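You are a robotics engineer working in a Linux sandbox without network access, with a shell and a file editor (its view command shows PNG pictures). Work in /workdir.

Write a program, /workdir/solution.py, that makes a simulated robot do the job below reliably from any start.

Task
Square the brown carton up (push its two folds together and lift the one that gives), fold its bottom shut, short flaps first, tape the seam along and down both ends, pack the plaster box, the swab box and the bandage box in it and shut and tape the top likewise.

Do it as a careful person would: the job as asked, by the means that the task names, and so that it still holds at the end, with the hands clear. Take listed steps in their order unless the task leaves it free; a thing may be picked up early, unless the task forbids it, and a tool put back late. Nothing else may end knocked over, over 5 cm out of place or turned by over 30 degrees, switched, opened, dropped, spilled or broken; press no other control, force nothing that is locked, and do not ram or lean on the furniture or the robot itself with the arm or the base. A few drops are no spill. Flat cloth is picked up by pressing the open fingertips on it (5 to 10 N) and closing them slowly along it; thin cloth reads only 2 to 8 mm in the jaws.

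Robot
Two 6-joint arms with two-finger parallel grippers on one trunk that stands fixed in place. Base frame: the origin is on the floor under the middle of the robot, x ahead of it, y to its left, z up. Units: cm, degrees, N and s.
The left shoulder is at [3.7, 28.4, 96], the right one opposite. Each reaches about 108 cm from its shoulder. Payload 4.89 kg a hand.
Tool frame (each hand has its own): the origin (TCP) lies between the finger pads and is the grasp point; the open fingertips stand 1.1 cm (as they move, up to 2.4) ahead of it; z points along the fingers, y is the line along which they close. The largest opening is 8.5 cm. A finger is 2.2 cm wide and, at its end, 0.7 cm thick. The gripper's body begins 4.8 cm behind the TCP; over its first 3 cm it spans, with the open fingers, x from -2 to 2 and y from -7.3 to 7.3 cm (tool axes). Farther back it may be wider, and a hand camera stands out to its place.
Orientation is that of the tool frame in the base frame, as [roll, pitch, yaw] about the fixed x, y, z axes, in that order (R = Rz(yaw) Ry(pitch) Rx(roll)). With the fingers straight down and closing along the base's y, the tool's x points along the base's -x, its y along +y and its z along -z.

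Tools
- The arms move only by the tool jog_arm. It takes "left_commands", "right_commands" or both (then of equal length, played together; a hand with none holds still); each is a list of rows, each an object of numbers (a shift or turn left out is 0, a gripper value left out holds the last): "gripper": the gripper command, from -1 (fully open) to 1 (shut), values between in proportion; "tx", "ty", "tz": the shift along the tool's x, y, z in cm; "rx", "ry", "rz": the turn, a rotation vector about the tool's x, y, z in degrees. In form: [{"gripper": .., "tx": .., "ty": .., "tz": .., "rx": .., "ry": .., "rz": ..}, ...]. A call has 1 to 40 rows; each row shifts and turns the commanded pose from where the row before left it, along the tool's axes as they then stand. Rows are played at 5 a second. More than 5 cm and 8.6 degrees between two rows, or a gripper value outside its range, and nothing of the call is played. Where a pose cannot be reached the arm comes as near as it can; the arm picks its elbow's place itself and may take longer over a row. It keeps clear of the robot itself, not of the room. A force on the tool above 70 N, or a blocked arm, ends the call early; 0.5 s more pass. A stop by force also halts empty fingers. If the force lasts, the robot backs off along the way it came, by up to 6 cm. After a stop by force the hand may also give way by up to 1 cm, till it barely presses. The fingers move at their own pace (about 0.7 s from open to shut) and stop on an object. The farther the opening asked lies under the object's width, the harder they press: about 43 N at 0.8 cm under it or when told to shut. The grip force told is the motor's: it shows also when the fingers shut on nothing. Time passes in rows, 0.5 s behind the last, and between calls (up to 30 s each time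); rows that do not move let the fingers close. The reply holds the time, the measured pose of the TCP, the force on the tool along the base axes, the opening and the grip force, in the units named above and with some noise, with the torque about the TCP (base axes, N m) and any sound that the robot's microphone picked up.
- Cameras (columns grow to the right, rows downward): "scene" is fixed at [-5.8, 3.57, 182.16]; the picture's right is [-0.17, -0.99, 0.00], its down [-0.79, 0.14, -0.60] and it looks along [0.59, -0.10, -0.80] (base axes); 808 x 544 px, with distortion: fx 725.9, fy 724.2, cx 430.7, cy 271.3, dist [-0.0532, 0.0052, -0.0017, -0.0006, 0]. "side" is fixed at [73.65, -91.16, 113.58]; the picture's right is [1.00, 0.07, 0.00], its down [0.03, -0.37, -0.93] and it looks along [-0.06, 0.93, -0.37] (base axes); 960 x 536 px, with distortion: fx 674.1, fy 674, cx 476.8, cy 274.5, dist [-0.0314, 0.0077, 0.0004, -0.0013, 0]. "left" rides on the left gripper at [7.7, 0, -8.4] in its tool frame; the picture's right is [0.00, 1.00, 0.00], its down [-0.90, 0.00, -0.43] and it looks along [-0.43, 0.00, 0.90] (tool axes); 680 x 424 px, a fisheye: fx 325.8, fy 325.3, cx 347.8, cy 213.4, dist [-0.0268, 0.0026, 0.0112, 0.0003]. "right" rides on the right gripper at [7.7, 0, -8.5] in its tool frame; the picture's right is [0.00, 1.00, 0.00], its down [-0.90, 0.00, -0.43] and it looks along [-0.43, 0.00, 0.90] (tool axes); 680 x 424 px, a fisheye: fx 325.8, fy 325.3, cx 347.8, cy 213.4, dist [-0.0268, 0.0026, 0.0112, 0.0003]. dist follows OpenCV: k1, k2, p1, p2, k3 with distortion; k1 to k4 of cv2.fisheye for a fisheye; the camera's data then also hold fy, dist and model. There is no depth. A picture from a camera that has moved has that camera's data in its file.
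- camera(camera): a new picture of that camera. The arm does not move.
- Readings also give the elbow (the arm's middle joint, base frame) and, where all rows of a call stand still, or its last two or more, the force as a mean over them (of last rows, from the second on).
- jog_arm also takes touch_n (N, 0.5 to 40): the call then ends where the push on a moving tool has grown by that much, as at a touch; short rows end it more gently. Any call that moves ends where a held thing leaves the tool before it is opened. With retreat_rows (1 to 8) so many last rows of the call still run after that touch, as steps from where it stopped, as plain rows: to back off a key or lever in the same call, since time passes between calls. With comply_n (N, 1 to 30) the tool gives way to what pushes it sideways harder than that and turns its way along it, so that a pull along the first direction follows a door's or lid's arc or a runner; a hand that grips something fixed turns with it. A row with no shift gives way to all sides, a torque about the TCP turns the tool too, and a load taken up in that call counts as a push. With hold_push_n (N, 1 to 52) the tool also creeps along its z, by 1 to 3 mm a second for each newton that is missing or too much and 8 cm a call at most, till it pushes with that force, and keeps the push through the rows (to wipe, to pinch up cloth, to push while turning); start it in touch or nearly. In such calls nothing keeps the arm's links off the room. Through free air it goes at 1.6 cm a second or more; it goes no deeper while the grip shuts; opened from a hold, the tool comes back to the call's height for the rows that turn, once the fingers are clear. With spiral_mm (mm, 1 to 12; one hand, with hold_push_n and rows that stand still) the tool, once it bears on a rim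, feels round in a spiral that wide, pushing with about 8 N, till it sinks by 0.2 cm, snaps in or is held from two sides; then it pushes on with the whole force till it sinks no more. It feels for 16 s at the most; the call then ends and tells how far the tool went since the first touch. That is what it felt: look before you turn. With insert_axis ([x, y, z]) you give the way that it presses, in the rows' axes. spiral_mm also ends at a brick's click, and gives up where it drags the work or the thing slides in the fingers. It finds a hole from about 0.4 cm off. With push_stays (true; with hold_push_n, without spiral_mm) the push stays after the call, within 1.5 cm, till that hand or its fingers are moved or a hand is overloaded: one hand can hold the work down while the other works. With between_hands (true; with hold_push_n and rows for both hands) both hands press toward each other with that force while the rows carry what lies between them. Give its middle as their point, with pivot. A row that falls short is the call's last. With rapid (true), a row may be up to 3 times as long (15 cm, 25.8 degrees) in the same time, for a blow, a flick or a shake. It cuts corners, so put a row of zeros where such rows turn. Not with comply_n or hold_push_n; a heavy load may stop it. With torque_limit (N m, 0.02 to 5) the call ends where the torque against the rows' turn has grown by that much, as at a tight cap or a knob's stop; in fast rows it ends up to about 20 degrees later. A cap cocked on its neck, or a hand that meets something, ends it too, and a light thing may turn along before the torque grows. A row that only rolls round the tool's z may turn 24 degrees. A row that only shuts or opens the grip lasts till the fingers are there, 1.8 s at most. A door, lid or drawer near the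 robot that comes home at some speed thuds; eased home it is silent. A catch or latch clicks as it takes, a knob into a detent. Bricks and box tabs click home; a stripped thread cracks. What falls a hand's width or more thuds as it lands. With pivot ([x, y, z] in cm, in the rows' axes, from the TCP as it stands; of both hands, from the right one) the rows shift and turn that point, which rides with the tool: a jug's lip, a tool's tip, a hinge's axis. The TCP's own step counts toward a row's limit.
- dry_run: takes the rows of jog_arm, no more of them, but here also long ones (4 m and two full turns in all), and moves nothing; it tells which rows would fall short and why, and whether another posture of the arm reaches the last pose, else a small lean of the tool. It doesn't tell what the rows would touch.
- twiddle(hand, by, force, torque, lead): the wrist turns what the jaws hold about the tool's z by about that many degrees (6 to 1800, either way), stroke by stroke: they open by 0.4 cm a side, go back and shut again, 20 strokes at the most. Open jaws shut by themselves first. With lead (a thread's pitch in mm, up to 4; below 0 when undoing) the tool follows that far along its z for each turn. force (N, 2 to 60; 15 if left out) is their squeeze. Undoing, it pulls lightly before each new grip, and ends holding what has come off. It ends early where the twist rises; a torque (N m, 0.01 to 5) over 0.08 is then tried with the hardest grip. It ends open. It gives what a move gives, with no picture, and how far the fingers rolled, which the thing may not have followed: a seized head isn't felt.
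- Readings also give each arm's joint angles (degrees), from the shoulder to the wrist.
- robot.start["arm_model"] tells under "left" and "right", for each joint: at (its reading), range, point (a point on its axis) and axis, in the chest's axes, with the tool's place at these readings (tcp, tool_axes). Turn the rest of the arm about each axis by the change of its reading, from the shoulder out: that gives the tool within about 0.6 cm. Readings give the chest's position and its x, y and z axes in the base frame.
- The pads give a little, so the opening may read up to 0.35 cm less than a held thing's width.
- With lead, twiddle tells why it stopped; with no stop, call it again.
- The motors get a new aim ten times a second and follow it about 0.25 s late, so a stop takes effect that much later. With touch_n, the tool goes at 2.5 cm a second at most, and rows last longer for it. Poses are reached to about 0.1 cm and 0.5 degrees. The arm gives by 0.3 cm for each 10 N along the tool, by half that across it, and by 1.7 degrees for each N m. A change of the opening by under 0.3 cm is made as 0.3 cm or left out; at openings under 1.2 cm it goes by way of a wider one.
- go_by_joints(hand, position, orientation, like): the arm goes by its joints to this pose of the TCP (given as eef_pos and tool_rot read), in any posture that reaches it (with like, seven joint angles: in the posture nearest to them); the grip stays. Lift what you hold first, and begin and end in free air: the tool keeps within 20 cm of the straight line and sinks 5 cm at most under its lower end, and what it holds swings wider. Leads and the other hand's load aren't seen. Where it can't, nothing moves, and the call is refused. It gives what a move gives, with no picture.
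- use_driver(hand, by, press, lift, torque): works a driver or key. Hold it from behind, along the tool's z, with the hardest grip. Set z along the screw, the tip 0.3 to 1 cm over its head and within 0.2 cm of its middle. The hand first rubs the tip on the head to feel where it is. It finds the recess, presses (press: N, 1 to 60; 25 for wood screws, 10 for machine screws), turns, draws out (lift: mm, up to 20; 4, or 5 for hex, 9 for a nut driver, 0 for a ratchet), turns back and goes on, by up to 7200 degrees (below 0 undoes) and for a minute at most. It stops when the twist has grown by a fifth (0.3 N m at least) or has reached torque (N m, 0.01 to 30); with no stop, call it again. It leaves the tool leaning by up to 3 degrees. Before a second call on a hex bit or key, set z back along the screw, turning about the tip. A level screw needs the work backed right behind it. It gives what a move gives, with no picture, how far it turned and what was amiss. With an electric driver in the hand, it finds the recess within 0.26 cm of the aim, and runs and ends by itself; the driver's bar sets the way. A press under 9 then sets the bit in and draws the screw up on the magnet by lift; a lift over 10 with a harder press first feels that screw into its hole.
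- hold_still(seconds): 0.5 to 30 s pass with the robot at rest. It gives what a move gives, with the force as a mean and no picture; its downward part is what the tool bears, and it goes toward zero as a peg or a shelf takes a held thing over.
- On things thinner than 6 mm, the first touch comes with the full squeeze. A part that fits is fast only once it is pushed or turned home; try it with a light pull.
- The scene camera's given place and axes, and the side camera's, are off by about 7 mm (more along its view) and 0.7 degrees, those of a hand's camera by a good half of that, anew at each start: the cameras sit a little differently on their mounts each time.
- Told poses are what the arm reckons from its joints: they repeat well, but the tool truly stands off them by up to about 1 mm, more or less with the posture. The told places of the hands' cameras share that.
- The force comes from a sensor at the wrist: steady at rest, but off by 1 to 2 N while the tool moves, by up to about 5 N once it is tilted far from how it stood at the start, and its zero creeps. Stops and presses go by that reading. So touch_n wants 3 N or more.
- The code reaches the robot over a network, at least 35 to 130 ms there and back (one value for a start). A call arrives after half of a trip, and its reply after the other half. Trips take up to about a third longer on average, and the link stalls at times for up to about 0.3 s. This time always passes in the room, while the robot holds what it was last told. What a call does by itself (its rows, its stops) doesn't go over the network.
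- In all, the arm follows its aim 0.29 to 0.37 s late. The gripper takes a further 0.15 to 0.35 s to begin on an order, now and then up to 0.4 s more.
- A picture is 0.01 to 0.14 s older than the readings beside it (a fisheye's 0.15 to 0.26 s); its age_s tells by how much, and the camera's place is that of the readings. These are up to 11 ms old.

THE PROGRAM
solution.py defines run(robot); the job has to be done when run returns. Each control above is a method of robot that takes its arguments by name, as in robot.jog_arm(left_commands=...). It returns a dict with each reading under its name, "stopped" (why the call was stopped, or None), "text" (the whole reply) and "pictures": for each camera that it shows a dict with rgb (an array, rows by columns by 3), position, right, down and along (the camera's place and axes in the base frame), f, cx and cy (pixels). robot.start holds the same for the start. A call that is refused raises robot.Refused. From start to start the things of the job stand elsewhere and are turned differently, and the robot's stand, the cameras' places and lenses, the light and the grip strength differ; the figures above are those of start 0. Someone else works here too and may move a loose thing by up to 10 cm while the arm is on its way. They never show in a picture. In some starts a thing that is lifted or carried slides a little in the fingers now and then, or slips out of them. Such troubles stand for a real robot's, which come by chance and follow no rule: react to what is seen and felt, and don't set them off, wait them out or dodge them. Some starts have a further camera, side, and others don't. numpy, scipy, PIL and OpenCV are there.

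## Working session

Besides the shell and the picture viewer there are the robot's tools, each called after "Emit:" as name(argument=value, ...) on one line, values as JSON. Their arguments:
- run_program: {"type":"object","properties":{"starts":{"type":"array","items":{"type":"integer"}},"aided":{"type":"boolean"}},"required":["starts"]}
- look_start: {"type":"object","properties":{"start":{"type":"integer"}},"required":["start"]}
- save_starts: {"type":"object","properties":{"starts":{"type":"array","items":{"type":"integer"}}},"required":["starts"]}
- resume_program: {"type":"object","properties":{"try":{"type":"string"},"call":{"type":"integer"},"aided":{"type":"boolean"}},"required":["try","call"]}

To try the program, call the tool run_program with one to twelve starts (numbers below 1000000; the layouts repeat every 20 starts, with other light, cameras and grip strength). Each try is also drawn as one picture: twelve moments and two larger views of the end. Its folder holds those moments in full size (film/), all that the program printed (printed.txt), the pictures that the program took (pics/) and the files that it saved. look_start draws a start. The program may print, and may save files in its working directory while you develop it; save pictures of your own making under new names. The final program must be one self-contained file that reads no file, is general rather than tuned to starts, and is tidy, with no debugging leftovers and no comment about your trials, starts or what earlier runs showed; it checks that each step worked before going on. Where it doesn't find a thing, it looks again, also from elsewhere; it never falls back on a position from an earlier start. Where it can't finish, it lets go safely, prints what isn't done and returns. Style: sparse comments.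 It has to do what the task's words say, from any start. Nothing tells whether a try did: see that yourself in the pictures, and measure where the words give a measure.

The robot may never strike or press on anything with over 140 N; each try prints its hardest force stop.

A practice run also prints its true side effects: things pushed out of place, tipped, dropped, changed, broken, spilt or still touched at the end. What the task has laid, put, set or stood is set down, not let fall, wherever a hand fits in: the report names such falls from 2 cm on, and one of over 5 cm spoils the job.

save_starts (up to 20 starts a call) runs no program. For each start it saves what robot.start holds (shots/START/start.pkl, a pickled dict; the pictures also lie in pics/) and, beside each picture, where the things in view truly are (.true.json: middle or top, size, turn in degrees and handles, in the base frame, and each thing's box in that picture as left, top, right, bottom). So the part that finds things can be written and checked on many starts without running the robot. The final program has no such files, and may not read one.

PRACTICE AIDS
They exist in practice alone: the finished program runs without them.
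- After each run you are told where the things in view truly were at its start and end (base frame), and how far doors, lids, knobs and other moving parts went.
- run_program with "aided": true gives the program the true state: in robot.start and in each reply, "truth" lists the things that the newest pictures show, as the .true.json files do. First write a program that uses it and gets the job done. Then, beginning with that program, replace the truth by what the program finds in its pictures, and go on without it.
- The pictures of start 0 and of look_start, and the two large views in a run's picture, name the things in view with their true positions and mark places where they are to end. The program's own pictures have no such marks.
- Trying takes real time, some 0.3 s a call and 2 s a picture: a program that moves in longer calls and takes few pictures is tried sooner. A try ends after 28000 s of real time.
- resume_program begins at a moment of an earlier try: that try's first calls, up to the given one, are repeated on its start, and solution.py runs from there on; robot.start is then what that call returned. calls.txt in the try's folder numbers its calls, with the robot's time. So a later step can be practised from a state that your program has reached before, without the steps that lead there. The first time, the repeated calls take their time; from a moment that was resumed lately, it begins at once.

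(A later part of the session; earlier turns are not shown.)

View /workdir/runs/035_start13/film.png

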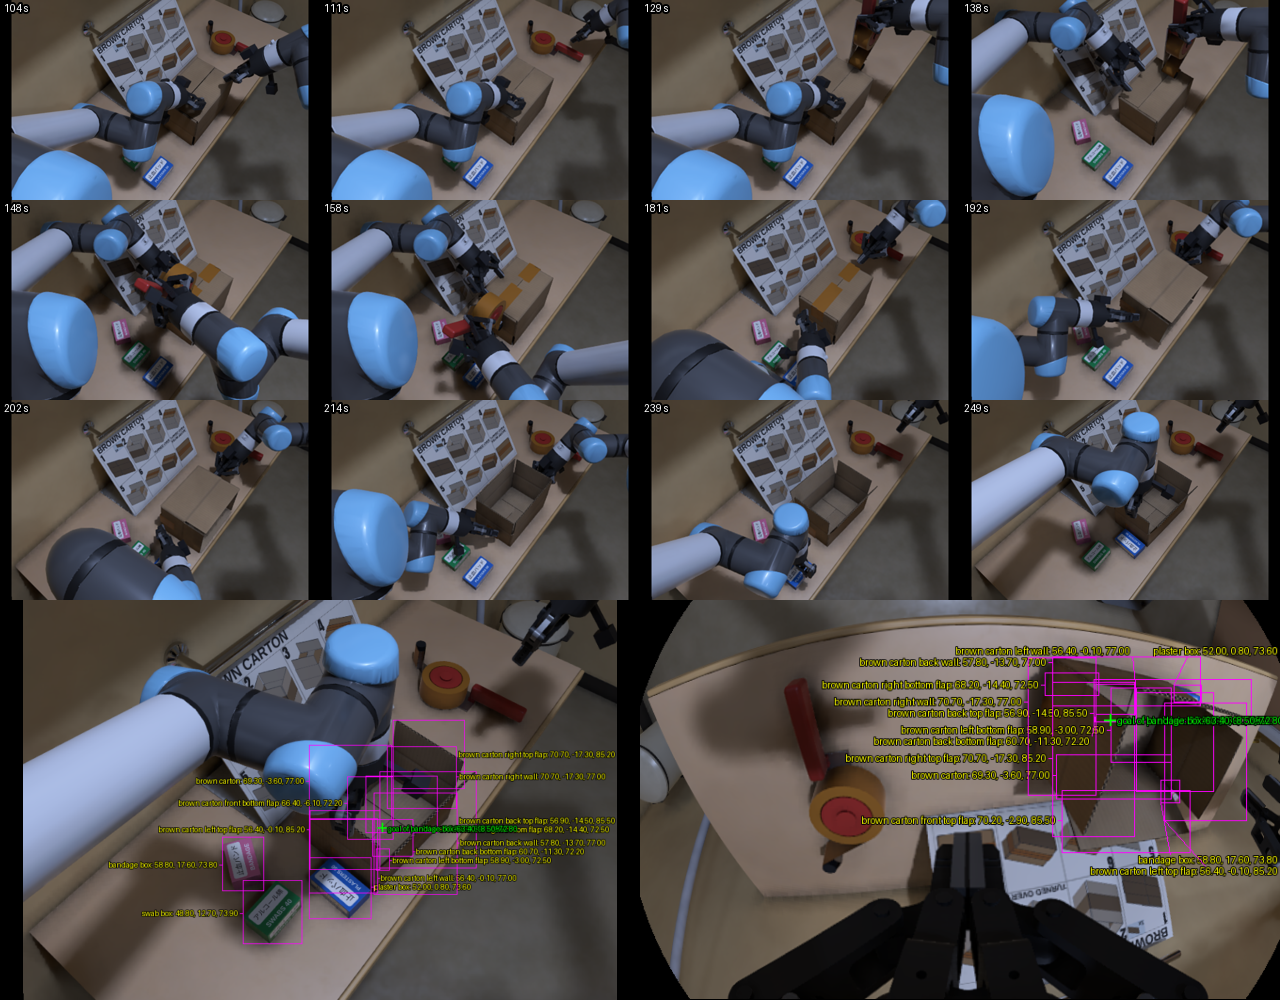

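```bash
cd /workdir; cat src/core.py
```

```text
"""Squares a flat carton up, shuts and tapes its bottom, packs three boxes and shuts and tapes its top."""
import itertools
import re
from functools import partial

import cv2
import numpy as np
from numpy.linalg import inv, norm
from scipy.spatial.transform import Rotation

X, Y, Z = np.eye(3)
HANDS = ('left', 'right')
SIGN = {'left': -1, 'right': 1}


class Failed(Exception):
    """A step did not work."""


# ---------------------------------------------------------------- geometry

def sin(a):
    return np.sin(np.radians(a))


def cos(a):
    return np.cos(np.radians(a))


def unit(v):
    return np.asarray(v, float) / norm(v)


def wrap(a, period=360):
    return (a + period / 2) % period - period / 2


def shift(*v):
    T = np.eye(4)
    T[:3, 3] = v[0] if len(v) == 1 else v
    return T


def spin(axis, angle=1.0):
    T = np.eye(4)
    T[:3, :3] = Rotation.from_rotvec(np.asarray(axis, float) * angle, degrees=True).as_matrix()
    return T


def turn_of(T):
    return Rotation.from_matrix(T[:3, :3]).as_rotvec(degrees=True)


def apply(T, points):
    return np.asarray(points, float) @ T[:3, :3].T + T[:3, 3]


def flat(x, y, z, yaw):
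    return shift(x, y, z) @ spin(Z, yaw)


def yaw_of(T):
    return np.degrees(np.arctan2(T[1, 0], T[0, 0]))


def tool(along, camera_side, at, point=(0, 0, 0)):
    """The hand's pose with its fingers `along` and its own `point` lying `at`."""
    z = unit(along)
    y = unit(np.cross(z, camera_side))
    T = np.eye(4)
    T[:3, :3] = np.column_stack([np.cross(y, z), y, z])
    T[:3, 3] = np.asarray(at, float) - T[:3, :3] @ point
    return T


def between(A, B, t):
    T = A @ spin(turn_of(inv(A) @ B), t)
    T[:3, 3] = A[:3, 3] + t * (B[:3, 3] - A[:3, 3])
    return T


def leaning(x, y=0):
    """The way of fingers that point down from a hand leaning by these angles toward x and y."""
    return -unit([np.tan(np.radians(x)), np.tan(np.radians(y)), 1])


def press(along, camera_side, points, at, normal):
    """The hand's pose with the foremost of its `points` lying `at` a face with this normal."""
    R = tool(along, camera_side, (0, 0, 0))
    points = apply(R, points)
    depth = points @ normal
    weights = np.exp((depth.min() - depth) / 0.3)
    point = weights @ points / weights.sum()
    return shift(at - point + normal * (point @ normal - depth.min())) @ R


def fingertips(gap, sides=(-1, 1)):
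    return [(x, s * (gap / 2 + y), tip(gap)) for x in (-1.1, 1.1) for y in (0, 0.7) for s in sides]


def tip(gap):
    """How far the fingertips stand ahead of the TCP at this opening."""
    return np.sqrt(5.72 ** 2 - (gap / 2 - 0.55) ** 2) - 3.26


def block(T, size):
    return inv(T), np.asarray(size, float) / 2


def clearance(centres, radii, blocks):
    """For each pose, the least distance of its balls from the blocks."""
    least = np.full(len(centres), 50.0)
    for T, half in blocks:
        d = np.abs(apply(T, centres)) - half
        d = norm(np.maximum(d, 0), axis=-1) + np.minimum(d.max(-1), 0)
        least = np.minimum(least, (d - radii).min(1))
    return least


# ---------------------------------------------------------------- arms

UPPER, FORE, SIDE, WRIST, HAND = 42.5, 39.2, 13.4, 10.0, 24.2
SHOULDER = {h: np.array([6.0, -42.0 * s, 96.0]) for h, s in SIGN.items()}
BEAM = block(shift(0, 0, 40), (32, 112, 80))
PALM = np.array([(0, 0, -14, 4), (8, 0, -10.2, 2.8), (-3.8, 0, -10.5, 2.3), (0, 0, -8, 3),
                 (0, 5.4, -8, 2), (0, -5.4, -8, 2)])
FINGERS = np.array([(0, y, z, r) for y in (-3.5, 0, 3.5) for z, r in ((0.5, 1.8), (-3.5, 2.4))])


class Posture:
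    """An arm at each of some poses: joint angles, balls that enclose it, and its ease (1 good, 0 at a limit)."""

    def __init__(self, hand, poses, extra=()):
        poses = np.asarray(poses)
        s, x, z = SIGN[hand], poses[:, :3, 0], poses[:, :3, 2]
        wrist = poses[:, :3, 3] - HAND * z - SHOULDER[hand]
        radius = np.maximum(norm(wrist[:, :2], axis=1), SIDE + 0.1)
        pan = np.arctan2(wrist[:, 1], wrist[:, 0]) - s * np.arcsin(SIDE / radius)
        out = np.stack([np.cos(pan), np.sin(pan), 0 * pan], 1)
        across = np.cross(Z, out)
        bend = np.arccos(np.clip(s * (z * across).sum(1), -1, 1))
        pitch = np.arctan2(-(z * out).sum(1), -z[:, 2])
        link = np.cos(pitch)[:, None] * out - np.sin(pitch)[:, None] * Z
        end = wrist - WRIST * link - s * SIDE * across
        length = norm(end, axis=1)
        elbow = np.arccos(np.clip((length ** 2 - UPPER ** 2 - FORE ** 2) / (2 * UPPER * FORE), -1, 1))
        lift = (np.arctan2((end * out).sum(1), end[:, 2])
                - np.arctan2(FORE * np.sin(elbow), UPPER + FORE * np.cos(elbow)))
        roll = s * np.arctan2((np.cross(-link, x) * z).sum(1), -(link * x).sum(1))
        q = np.degrees(np.stack([pan, lift, elbow, lift + elbow - pitch, bend, np.unwrap(roll)], 1))
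        self.q = q
        self.ease = np.min([(UPPER + FORE - 0.3 - length) / 3, (radius - 22) / 8, (160 - q[:, 2]) / 12,
                            (268 - q[:, 3]) / 15, (q[:, 3] + 10) / 20, (80 - np.abs(q[:, 4] - 90)) / 15,
                            (172 - np.abs(q[:, 5])) / 10], 0)
        joint = UPPER * (np.sin(lift)[:, None] * out + np.cos(lift)[:, None] * Z)
        balls = [(s * 13.8 * across + joint * t, 6) for t in np.linspace(0.2, 1, 6)]
        balls += [(joint + (end - joint) * t, 5.8 - 1.3 * t) for t in np.linspace(0, 1, 8)]
        balls += [(end + s * SIDE * across * t, 4.6) for t in (0.5, 1)]
        balls += [(wrist + link * t, 4.6) for t in (-12.5, -5)] + [(wrist + z * t, 4.6) for t in (-2.5, 0, 5)]
        own = np.vstack([PALM, *extra])
        self.centres = np.concatenate([np.stack([c for c, _ in balls], 1) + SHOULDER[hand],
                                       np.einsum('nij,kj->nki', poses[:, :3, :3], own[:, :3]) + poses[:, None, :3, 3]], 1)
        self.radii = np.concatenate([[r for _, r in balls], own[:, 3]])

    def room(self, blocks):
        return clearance(self.centres, self.radii, blocks)

    def apart(self, other):
        d = norm(self.centres[:, 6:, None] - other.centres[:, None, 6:], axis=-1)
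        return (d - self.radii[6:, None] - other.radii[6:]).min((1, 2))

    def merit(self, blocks):
        return min(1.0, self.ease.min(), self.room(blocks).min() / 3)


def choose(options, blocks, extra=None, keep=12):
    """Of each hand's options (cost, poses, note) those that go best together; gives the merit and the notes."""
    ranked = []
    for hand, some in options.items():
        rated = []
        for cost, poses, note in some:
            posture = Posture(hand, poses, (extra or {}).get(hand, ()))
            rated.append((posture.merit(blocks), cost, posture, note))
        ranked.append(sorted(rated, key=lambda r: r[1] - r[0])[:keep])
    best = None
    for picks in itertools.product(*ranked):
        merit, cost = min(p[0] for p in picks), sum(p[1] for p in picks)
        if best and merit - cost <= best[0]:
            continue
        if len(picks) == 2:
            merit = min(merit, (picks[0][2].apart(picks[1][2]).min() - 1) / 4)
        if not best or merit - cost > best[0]:
            best = merit - cost, merit, {h: p[3] for h, p in zip(options, picks)}
    return best[1:]


def swing(hand, A, B, n, before=(), after=()):
    """Poses from A to B, between those before and after, that roll the wrist the way its joint allows."""
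    axis = np.cross(A[:3, 2], B[:3, 2])
    tilt = axis / max(norm(axis), 1e-9) * np.degrees(np.arctan2(norm(axis), A[:3, 2] @ B[:3, 2]))
    roll = turn_of(inv(spin(tilt) @ A) @ B)[2]
    times = np.linspace(0, 1, n + 1)

    def path(by):
        poses = np.array([spin(tilt, t) @ A @ spin(Z, by * t) for t in times])
        poses[:, :3, 3] = A[:3, 3] + times[:, None] * (B[:3, 3] - A[:3, 3])
        return [*before, *poses, *after]

    poses = path(roll)
    last = Posture(hand, poses).q[-1, 5]
    if abs(last) > 180:
        poses = path(roll - 360 * np.sign(last) * SIGN[hand])
    return poses[1:]


class Arms:
    def __init__(self, robot):
        self.robot = robot
        self.last = dict(robot.start)
        self.aim = {h: self.pose(h) for h in HANDS}
        self.load = {h: () for h in HANDS}
        self.holding = set()

    def pose(self, hand):
        T = shift(self.last[hand + '_eef_pos'])
        T[:3, :3] = Rotation.from_euler('xyz', self.last[hand + '_tool_rot'], degrees=True).as_matrix()
        return T

    def force(self, hand):
        return np.array(self.last[hand + '_ft_force'], float)

    def gap(self, hand):
        return self.last[hand + '_finger_gap']

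    def settle(self, *hands):
        for h in hands or HANDS:
            self.aim[h] = self.pose(h)

    def move(self, paths, step=3.0, turn=7.0, gap=None, rest=0, **options):
        """Takes the hands through their poses together; gives the reason if the move was cut short."""
        paths = {h: [self.aim[h], *np.reshape(p, (-1, 4, 4))] for h, p in paths.items()}
        rows = {h: [] for h in paths}
        for k in range(1, max(map(len, paths.values()))):
            legs = {h: (p[min(k - 1, len(p) - 1)], p[min(k, len(p) - 1)]) for h, p in paths.items()}
            n = max(max(norm(B[:3, 3] - A[:3, 3]) / step, norm(turn_of(inv(A) @ B)) / turn) for A, B in legs.values())
            n = max(1, int(np.ceil(n - 1e-6)))
            for h, (A, B) in legs.items():
                rows[h] += [between(A, B, i / n) for i in range(1, n + 1)]
        for h in rows:
            rows[h] += [rows[h][-1]] * rest
        for first in range(0, max(map(len, rows.values())), 40):
            commands = {}
            for h in rows:
                commands[h + '_commands'] = []
                for T in rows[h][first:first + 40]:
                    D, self.aim[h] = inv(self.aim[h]) @ T, T
                    row = dict(zip(('tx', 'ty', 'tz', 'rx', 'ry', 'rz'), map(float, [*D[:3, 3], *turn_of(D)])))
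                    if gap is not None:
                        row['gripper'] = float(np.clip(1 - (gap[h] if isinstance(gap, dict) else gap) / 4.25, -1, 1))
                    commands[h + '_commands'].append(row)
            reply = self.robot.jog_arm(**commands, **options)
            self.last.update(reply)
            trouble = reply['stopped'] or ('out of reach' if 'out of reach' in reply['text'] else None)
            if trouble:
                self.settle(*rows)
                if 'left the tool' in trouble and not any(h + ' hand' in trouble for h in self.holding):
                    row = first + int(re.search(r'row (\d+)', trouble).group(1)) - 1
                    return self.move({h: r[row:] or r[-1:] for h, r in rows.items()}, step, turn, gap, **options)
                return trouble
        return None

    def go(self, paths, **how):
        trouble = self.move(paths, **how)
        if trouble:
            raise Failed(trouble)

    def bear(self, hand, force):
        """Presses straight down, and keeps doing so while the other hand works."""
        down = -self.aim[hand][2, :3]
        self.go({hand: self.aim[hand]}, rest=5, hold_push_n=force, insert_axis=down.tolist(), push_stays=True)
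        self.settle(hand)

    def grip(self, gap, *hands):
        self.move({h: self.aim[h] for h in hands}, gap=gap, rest=4)

    def take(self, gap, *hands):
        self.grip(gap, *hands)
        self.holding |= set(hands)

    def release(self, gap, *hands):
        self.holding -= set(hands)
        self.load.update({h: () for h in hands})
        self.grip(gap, *hands)

    def back_off(self, by, *hands, **how):
        self.settle(*hands)
        self.go({h: self.aim[h] @ shift(0, 0, -by) for h in hands}, **how)

    def route(self, start, goals, blocks):
        """The hands' paths through free air, by way of places high enough to clear the blocks and each other."""
        ends = {h: (start[h], goals.get(h, start[h])) for h in HANDS}
        best = None
        for rise, draw in ((0, 0), (6, 0), (12, 0), (12, 8), (20, 8), (20, 16), (30, 12), (30, 24)):
            paths = {}
            for h, (A, B) in ends.items():
                if h not in goals:
                    paths[h] = [A] * 18
                    continue
                top = max(A[2, 3], B[2, 3], min(A[2, 3], B[2, 3]) + rise) if rise else 0
                over = []
                for T in (A, B):
                    home = unit((SHOULDER[h] - T[:3, 3]) * (1, 1, 0)) * draw
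                    over.append(shift(home + Z * max(0, top - T[2, 3])) @ T)
                paths[h] = swing(h, *over, 12, [between(A, over[0], t) for t in (0, 0.3, 0.6)],
                                 [between(over[1], B, t) for t in (0.4, 0.7, 1)])
            postures = {h: Posture(h, [ends[h][0], *paths[h]], (FINGERS, *self.load[h])) for h in HANDS}
            measures = [(postures['left'].apart(postures['right']) - 1) / 4]
            for h in goals:
                measures += [postures[h].ease, postures[h].room(blocks) / 3]
            worst = min(m.min() - min(1, m[0], m[-1]) for m in measures) - rise / 300 - draw / 300
            if not best or worst > best[0]:
                best = worst, {h: paths[h] for h in goals}
        return best

    def travel(self, goals, blocks, gap=None, step=4.0):
        self.settle(*goals)
        worst, paths = self.route(self.aim, goals, blocks)
        stages = [paths]
        if len(goals) == 2 and worst < -0.3:
            for order in (HANDS, HANDS[::-1]):
                a = self.route(self.aim, {order[0]: goals[order[0]]}, blocks)
                b = self.route({**self.aim, order[0]: goals[order[0]]}, {order[1]: goals[order[1]]}, blocks)
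                if min(a[0], b[0]) > worst:
                    worst, stages = min(a[0], b[0]), [a[1], b[1]]
        note('route', round(worst, 2)) if worst < -0.25 else None
        for paths in stages:
            moved = [k for k in range(18) if any(
                not np.allclose(p[k], p[k - 1] if k else self.aim[h], atol=1e-3) for h, p in paths.items())]
            self.go({h: [p[k] for k in moved or [0]] for h, p in paths.items()}, step=step, turn=8.3, gap=gap, rest=1)
```

```bash
cd /workdir; cat src/steps.py
```

```text
# ---------------------------------------------------------------- the job

LONG, SHORT, DEEP, FLAP, BOARD = 22.0, 15.0, 9.6, 7.5, 0.35
TALL = DEEP / 2 + FLAP
ROLLER = shift(14.2, -5.05, 0)
HELD = inv(ROLLER) @ tool((sin(30), 0, -cos(30)), -X, (-6, -1.71, 0.2))
GUN_BALLS = np.array([(0, 0, 1.5, 1.6), (0, 0, -1.5, 1.6), (-4, 3, 0, 3), (-10.75, 6, 0, 5.4),
                      (-19, 3.3, 0, 2.2), (-23, 3.3, 0, 2.2), (-27.5, 3.3, 0, 2.2)])
GUN_BALLS[:, :3] = apply(inv(HELD), GUN_BALLS[:, :3])


def up(by, T):
    return shift(0, 0, by) @ T


def on_flap(outward, angle, radius, clear=0.0, inner=False):
    """A point on a flap that is folded in by this angle, and its normal, seen from the middle of the opening."""
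    hinge = LONG / 2 * outward - BOARD * Z if outward[0] else SHORT / 2 * outward
    along, face = cos(angle) * Z - sin(angle) * outward, sin(angle) * Z + cos(angle) * outward
    if inner:
        return hinge + radius * along - clear * face, -face
    return hinge + radius * along + (BOARD + clear) * face, face


class Job:
    def __init__(self, robot):
        self.arms = Arms(robot)
        self.fixed = [BEAM]
        self.loose = {}

    def blocks(self, *but):
        return self.fixed + [b for name, b in self.loose.items() if name not in but]

    def plan(self, what, paths, but=(), more=(), extra=None):
        """Picks for each hand the best of the paths that its function gives; a hand without one stays where it is."""
        options = {}
        for hand, (path, *choices) in paths.items():
            options[hand] = [(sum(c.index(v) for c, v in zip(choices, how)) / 100, path(*how), how)
                             for how in itertools.product(*choices)]
        n = len(options[hand][0][1])
        for hand in set(HANDS) - set(options):
            options[hand] = [(0, [self.arms.pose(hand)] * n, None)]
        merit, picks = choose(options, self.blocks('carton', *but) + list(more), extra or self.arms.load, keep=20)
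        note('plan', what, round(merit, 2), picks)
        if merit < -0.2:
            raise Failed('no way for the arms to ' + what)
        return {h: paths[h][0](*picks[h]) for h in paths}

    def travel(self, goals, **how):
        self.arms.travel(goals, self.blocks(), **how)

    def follow(self, paths, first, last=None, **how):
        self.arms.go({h: p[first:last] for h, p in paths.items()}, **how)

    def square(self, F):
        """Pushes the flat carton's folds together, lifts the right one and creases the corners well past square."""
        arc = [(0, -1.5, 0), (0, 0, 0), (0, 0.8, 0), (8, 0.8, 0), (15, 0.7, 0), (25, 0.4, 0), (35, 0.2, 0), (47, 0.2, 0),
               (60, 0.2, 0), (70, 0.1, 0), (80, 0, 0.05), (88, 0, 0.25)]

        def left():
            poses = []
            for angle, squeeze, _ in arc:
                lean = np.interp(angle, (50, 86), (8, 24))
                at = (-11 + min(squeeze, 0) - np.interp(angle, (50, 86), (0, 0.25)), 0, max(BOARD, 2.2 * sin(lean) + 0.05))
                poses.append(F @ tool(leaning(-lean), -X, at, (-1.1, 0, tip(5))))
            return [up(6, poses[0]), *poses]

        def right(side, toward):
            poses = []
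            for angle, squeeze, sink in arc:
                lean, angle = np.interp(angle, (30, 100), (18, 40)), max(angle, 2)
                at = (11 - squeeze + (SHORT - sink) * cos(angle), 0, BOARD + (SHORT - sink) * sin(angle))
                corner = (-1.1 * side, 0.7 * side * np.sign(toward), tip(0))
                poses.append(F @ shift(at) @ spin(X, toward) @ tool(leaning(lean), side * X, (0, 0, 0), corner))
            return [up(6, poses[0]), *poses]

        def on_top(angle, slide=0.0, clear=-0.3):
            at = np.array([SHORT * cos(angle) + slide - 1, 0, 2 * BOARD + SHORT * sin(angle) + clear])
            return F @ press(leaning(-25), -X, fingertips(5), at, Z)

        arms = self.arms
        paths = self.plan('square the carton', {'left': (left,), 'right': (right, (-1, 1), (0, 15, 25, 35))})
        self.travel({h: p[0] for h, p in paths.items()}, gap={'left': 5, 'right': 0})
        self.follow(paths, 1, 2, step=1.5, rest=1)
        self.follow(paths, 2, 4, step=0.3, rest=2)
        probe('pushed')
        self.follow(paths, 4, step=1, rest=1)
        probe('raised', True)
        along = shift(F[:3, 0] * -1)
        arms.go({'left': [along @ arms.aim['left'], on_top(88, -15, 2), on_top(88, 0, 2)]}, step=2.5)
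        probe('left above', True)
        arms.go({'left': on_top(88)}, step=0.6, rest=2)
        probe('left on')
        arms.go({'left': [on_top(a) for a in (95, 102, 110, 118)]}, step=0.7, rest=1)
        probe('118', True)
        arms.back_off(6, 'right')
        arms.go({'left': [on_top(126), on_top(133)]}, step=0.7, rest=22)
        probe('peak', True)
        arms.go({'left': [on_top(a, 0, 0) for a in (125, 115, 105)] + [on_top(95, 0, 0.6), on_top(90, 0, 4)]}, step=1.2)
        self.loose['carton'] = block(F @ shift(0, 0, 7.85), (25, 24.6, 15.7))
        return probe('squared', True)

    def shut(self, C, splay=0):
        """Folds the short flaps, then the long ones, and leaves the left hand holding them down."""
        def short_left(side, back):
            finger = fingertips(8.5, [-side])
            poses = [C @ press(leaning(0, back), side * Y, finger, *np.add(on_flap(-X, *f), [3.2 * Y, 0 * Y]))
                     for f in ((0, 5.8, 2), (0, 5.8), (15, 5.8), (30, 5.8), (45, 6), (55, 6.2), (62, 6.4), (76, 6.4),
                               (103, 6.1))]
            return [up(5, poses[0]), *poses, poses[-1]]

        def short_right(side, lean, front):
            poses = [C @ press(leaning(lean, -front), side * X, fingertips(0), *np.add(on_flap(X, *f), [3.2 * Y, 0 * Y]))
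                     for f in ((0, 5.8, 2), (0, 5.8), (15, 5.8), (32, 5.6), (52, 5), (72, 4), (88, 3.2), (92, 3.2),
                               (92, 3.2))]
            return [up(5, poses[0]), *poses, C @ shift(5, 0, 10) @ inv(C) @ poses[-1]]

        paths = self.plan('fold the short flaps', {'left': (short_left, (1, -1), (0, 10, 20)),
                                                   'right': (short_right, (1, -1), (35, 45, 25), (0, 15, 25))})
        self.travel({h: p[0] for h, p in paths.items()}, gap={'left': 8.5, 'right': 0})
        self.follow(paths, 1, -1, step=1.2, rest=1)
        self.follow(paths, -1, step=2.5)
        probe('short flaps', True)

        def front(side, lean, aside):
            hand = leaning(aside, -lean), side * Y
            edge = [C @ press(*hand, [(0, y, tip(0)) for y in (-0.7, 0.7)], on_flap(-Y, angle, FLAP - sink)[0] + X - ahead * Y, Z)
                    for angle, sink, ahead in ((0, 0.1, 2.5 + splay / 7), (2, 0.1, 0), (6, 0.4, 0), (15, 0.4, 0), (25, 0.4, 0),
                                               (35, 0.3, 0), (45, 0.2, 0))]
            face = [C @ press(*hand, fingertips(0), *np.add(on_flap(-Y, *f), [u * X, 0 * X]))
                    for u, *f in ((1.5, 58, 5.8), (2.5, 70, 4.8), (3.5, 82, 4), (3.5, 90, 3.5, -1.0))]
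            return [up(5, edge[0]), *edge, *face]

        paths = self.plan('fold the front flap', {'right': (front, (-1, 1), (35, 45), (10, 25, 0))})
        self.travel({'right': paths['right'][0]})
        self.follow(paths, 1, step=1.0, rest=1)
        probe('front flap', True)

        def back(side, lean):
            arc = [(-splay, 6.6, 2), (-splay, 6.6), (-splay / 2, 6.7), (10, 6.7), (25, 6.4), (40, 5.9), (55, 5.2), (70, 4.2),
                   (82, 3.3), (90, 2.9, -0.9)]
            poses = [C @ press(leaning(-lean), side * X, fingertips(8.5, [-side]),
                               *np.add(on_flap(Y, *f), [np.interp(f[0], (40, 82), (-2, -4.5)) * X, 0 * X])) for f in arc]
            return [up(5, poses[0]), *poses]

        self.arms.go({'left': up(9.5, self.arms.aim['left'])}, step=2.5)
        paths = self.plan('fold the back flap', {'left': (back, (-1, 1), (35, 45, 25))})
        self.travel({'left': paths['left'][0]})
        self.follow(paths, 1, step=1, rest=1)
        self.arms.back_off(7, 'right')
        probe('shut', True)
        self.loose['carton'] = block(C @ shift(0, 0, -10), (23, 16, 20.7))

    def tape(self, C, G):
        """Runs the gun up the right end, along the seam and down the left end, and cuts the tape."""
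        arms = self.arms

        def gun(u, z, angle):
            return C @ shift(u, 0, z) @ spin(X, 90) @ spin(Z, angle) @ HELD

        def roller():
            return apply(inv(C), (arms.pose('right') @ inv(HELD))[:3, 3])

        def roll(goal, **how):
            axis = -between(arms.aim['right'], goal, 0.5)[2, :3]
            arms.go({'right': goal}, hold_push_n=8, insert_axis=axis.tolist(), **how)

        arms.bear('left', 20)
        probe('bearing', True)
        grasp = G @ ROLLER @ HELD
        above = up(3, grasp @ shift(0, 0, -8))
        self.plan('take the gun', {'right': (lambda: [above, grasp],)}, ['red tape gun'])
        self.travel({'right': above}, gap=5)
        arms.go({'right': grasp}, step=2, rest=1)
        arms.take(0, 'right')
        arms.settle('right')
        arms.go({'right': up(5, grasp)})
        probe('gun')
        arms.load['right'] = (GUN_BALLS,)
        place = self.loose.pop('red tape gun')
        self.travel({'right': gun(15.5, -4.6, -80)})
        arms.move({'right': gun(10.5, -4.6, -80)}, step=0.4, touch_n=3)
        wall = roller()[0]
        arms.go({'right': gun(wall - 0.9, -4.6, -80)}, step=0.3, rest=2)
        probe(f'wall {wall:.2f} {roller()}')
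        arms.go({'right': [gun(wall - 0.9, 1.9, -80), gun(wall - 1.3, 2.1, -80)]}, step=0.8)
        probe(f'over {roller()}')
        roll(arms.aim['right'], rest=7)
        top = roller()[2]
        probe(f'top {roller()}')
        arms.settle('right')
        roll(gun(wall - 5.5, top, -80), step=0.8)
        probe(f'begun {roller()}')

        lifted = up(4, arms.pose('left'))

        def brace(side, lean, u, aside):
            T = C @ press(leaning(0, lean), side * Y, fingertips(8.5), np.array([u, 5.8, BOARD - 0.4]), Z)
            T = shift(T[:3, 3]) @ spin(Z, aside) @ shift(-T[:3, 3]) @ T
            return [lifted, *swing('left', lifted, up(4, T), 4), *[T] * 9]

        run = [gun(7, 1.6, -80)] * 5 + [gun(u, 1.6, -65 - u) for u in (4, 0, -4, -8, -11)]
        run += [gun(-13, 1, -42), gun(-12.5, -6, -42), gun(-17, -6, -54), gun(-17, 5, -54)]
        path = self.plan('hold the carton from behind', {'left': (brace, (1, -1), (40, 35, 45), (-3, -5), (0, 10)),
                                                         'right': (lambda: run,)})['left']
        arms.settle('left')
        arms.go({'left': path[:5]})
        arms.go({'left': path[5]}, step=1.2, rest=1)
        arms.bear('left', 18)
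        probe('braced')
        arms.settle('right')
        roll(gun(wall - 23.6, top, -55), step=1)
        probe(f'edge {roller()}')
        top = roller()[2]
        arms.settle('right')
        arms.go({'right': [gun(wall - 24, top + 0.3, -42), gun(wall - 25.6, top, -42), gun(wall - 25.6, top - 1.4, -42)]},
                step=0.8, turn=5)
        arms.move({'right': gun(wall - 22, top - 1.4, -42)}, step=0.3, touch_n=3)
        far = roller()[0]
        arms.go({'right': gun(far + 0.8, top - 1.4, -42)}, step=0.3, rest=2)
        probe(f'far {far:.2f} {roller()}')
        arms.go({'right': gun(far + 0.8, top - 7.8, -42)}, step=0.7, rest=1)
        probe(f'down {roller()}')
        arms.go({'right': gun(far + 0.8, top - 7.8, -53)}, turn=3, rest=1)
        probe(f'cut {roller()}')
        arms.settle('right')
        arms.go({'right': [gun(far - 4, top - 7.8, -53), gun(far - 4, top + 4, -53)]}, step=2.5)
        self.travel({'right': up(5, grasp)})
        arms.go({'right': up(0.1, grasp)}, step=1.2, rest=1)
        arms.release(5, 'right')
        self.loose['red tape gun'] = place
        arms.settle()
        arms.go({'right': above, 'left': up(6, arms.aim['left'])})
        probe('taped', True)

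    def quarter_turn(self, K, height, place):
        """Takes the carton between both hands by its end walls and tips it away; K is the middle of its walls."""
        end = up(height + 0.1, place)
        top = max(K[2, 3], end[2, 3]) + 4 - K[2, 3]
        states = [K] + [up(top + K[2, 3] - T[2, 3], T) @ spin(X, -90 * t)
                        for t in np.linspace(0, 1, 7) for T in [between(K, end, t)]] + [end @ spin(X, -90)]

        def path(s, frames, lean, start, roll):
            along = -s * sin(lean) * X + cos(lean) * (sin(start) * Y - cos(start) * Z)
            side = cos(roll) * s * X + sin(roll) * unit(np.cross(along, X))
            grasp = [press(along, side, fingertips(5 if s < 0 else 0), s * (LONG / 2 + BOARD + clear) * X, s * X)
                     for clear in (2.5, 0)]
            return [up(4, frames[0] @ grasp[0]), frames[0] @ grasp[0], *[T @ grasp[1] for T in frames], frames[-1] @ grasp[0],
                    up(4, frames[-1] @ grasp[0])]

        level = [flat(*T[:3, 3], yaw_of(T)) for T in states]
        paths = self.plan('turn the carton over', {
            'left': (partial(path, -1, states), (45, 35, 55), (55, 45, 65, 35), (0,)),
            'right': (partial(path, 1, level), (38, 45, 32), (20, 35, 0, 50, -15), (25, -25, 100, -100))})
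        self.travel({h: p[0] for h, p in paths.items()}, gap={'left': 5, 'right': 0})
        self.follow(paths, 1, 2, step=2)
        free = {h: self.arms.force(h) for h in HANDS}
        self.follow(paths, 2, 3, step=1, rest=1)
        squeeze = 0
        for _ in range(6):
            push = np.mean([SIGN[h] * (self.arms.force(h) - free[h]) @ K[:3, 0] for h in HANDS])
            note('push', squeeze, push)
            if push > 7:
                break
            squeeze += np.clip((10 - push) / 45, 0.08, 0.25)
            self.arms.go({h: shift(-SIGN[h] * squeeze * K[:3, 0]) @ p[2] for h, p in paths.items()}, rest=2)
        for h, p in paths.items():
            p[2:-2] = [shift(-SIGN[h] * squeeze * T[:3, 0]) @ pose for T, pose in zip(states, p[2:-2])]
        self.follow(paths, 3, -3, step=2, turn=5)
        self.follow(paths, -3, -2, step=1.2, rest=1)
        probe('turned')
        self.follow(paths, -2, step=1.5)

    def turn_over(self, P, place):
        self.quarter_turn(up(TALL, P), SHORT / 2 + BOARD, place)
        self.loose['carton'] = block(place @ shift(0, -FLAP / 2, 7.85), (23, DEEP + FLAP, 15.7))
        probe('lying', True)
        self.quarter_turn(up(SHORT / 2 + BOARD, place), DEEP / 2 + BOARD, place)
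        self.loose['carton'] = block(up(8.7, place), (23, 16, 17.4))
        probe('upright', True)

    def splay(self, C):
        """Bends the long flaps outward, to make room for the hand."""
        def path(s, side, lean, outward):
            arc = [(0, 5.8, 2.5), (0, 5.8), (-15, 5.8), (-25, 5.8), (-35, 5.8), (-42, 5.8), (-25, 5.8, 0.5), (-10, 5.8, 1)]
            poses = [C @ press(leaning(s * lean, -s * outward), side * s * X, fingertips(0), *on_flap(-s * Y, *f, inner=True))
                     for f in arc]
            return [up(4, poses[0]), *poses, up(5, poses[-1])]

        ends = [block(C @ shift(s * 11.2, 0, 3.5), (0.4, 14.4, 7.5)) for s in (-1, 1)]
        paths = self.plan('open the flaps out', {
            h: (partial(path, SIGN[h]), (-1, 1), (30, 40, 20), (0, -10)) for h in HANDS}, more=ends)
        self.travel({h: p[0] for h, p in paths.items()}, gap=0)
        self.follow(paths, 1, 7, step=1.2, rest=4)
        self.follow(paths, 7, step=2)
        self.loose['carton'] = block(C @ shift(0, 0, -1.5), (23, 23, 18))
        probe('splayed', True)

    def pack(self, name, I, size, C, u, floor):
        """Sets a small box, which lies at I, lengthwise into the carton."""
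        arms = self.arms
        goal = C @ shift(u, 0, floor + size[2] / 2)
        outline = np.array([(9.8, 0, -8.5), (9.8, 0, -12), (-5.6, 0, -8.5), (-5.6, 0, -12.5), (-3.8, 0, -16), (3.8, 0, -16)])

        def grasp(side, lean, offset):
            return press(leaning(lean), side * X, fingertips(size[1]), np.array([offset, 0, 1.2 - size[2] / 2]), Z)

        def fits(how):
            points = apply(inv(C) @ goal @ grasp(*how), outline)
            return np.abs(points[points[:, 2] < FLAP + 1, 0]).max() < LONG / 2 - 0.9

        def path(how, flip):
            source, T = I @ spin(Z, flip) @ grasp(*how), goal @ grasp(*how)
            over = up(FLAP + 3 - floor, T)
            return [up(7, source), source, up(over[2, 3] - source[2, 3], source), over, up(1, T), T]

        inward = -np.sign(u)
        hows = [how for how in itertools.product((inward, -inward), (0, -10, 10, -20, 20), (0, inward, 2 * inward)) if fits(how)]
        poses = self.plan('pack the ' + name, {'left': (path, hows, (0, 180))}, [name])['left']
        self.travel({'left': poses[0]}, gap=size[1] + 1.8)
        arms.go({'left': poses[1]}, step=2, rest=1)
        arms.take(size[1] - 0.6, 'left')
        probe('gripped')
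        del self.loose[name]
        arms.go({'left': poses[2]})
        self.travel({'left': poses[3]})
        arms.go({'left': poses[4]}, step=2, rest=1)
        probe('inside')
        arms.move({'left': up(-0.6, poses[5])}, step=0.2, touch_n=3)
        probe(f'set {(arms.pose("left") - poses[5])[2, 3]:.2f}')
        arms.release(size[1] + 1, 'left')
        arms.go({'left': poses[3]}, step=2.5)
        probe('packed', True)

    def park(self, hand, P):
        self.travel({hand: P @ tool(leaning(SIGN[hand] * 10, -15), -Y, (SIGN[hand] * 27, -8, 30))})
```

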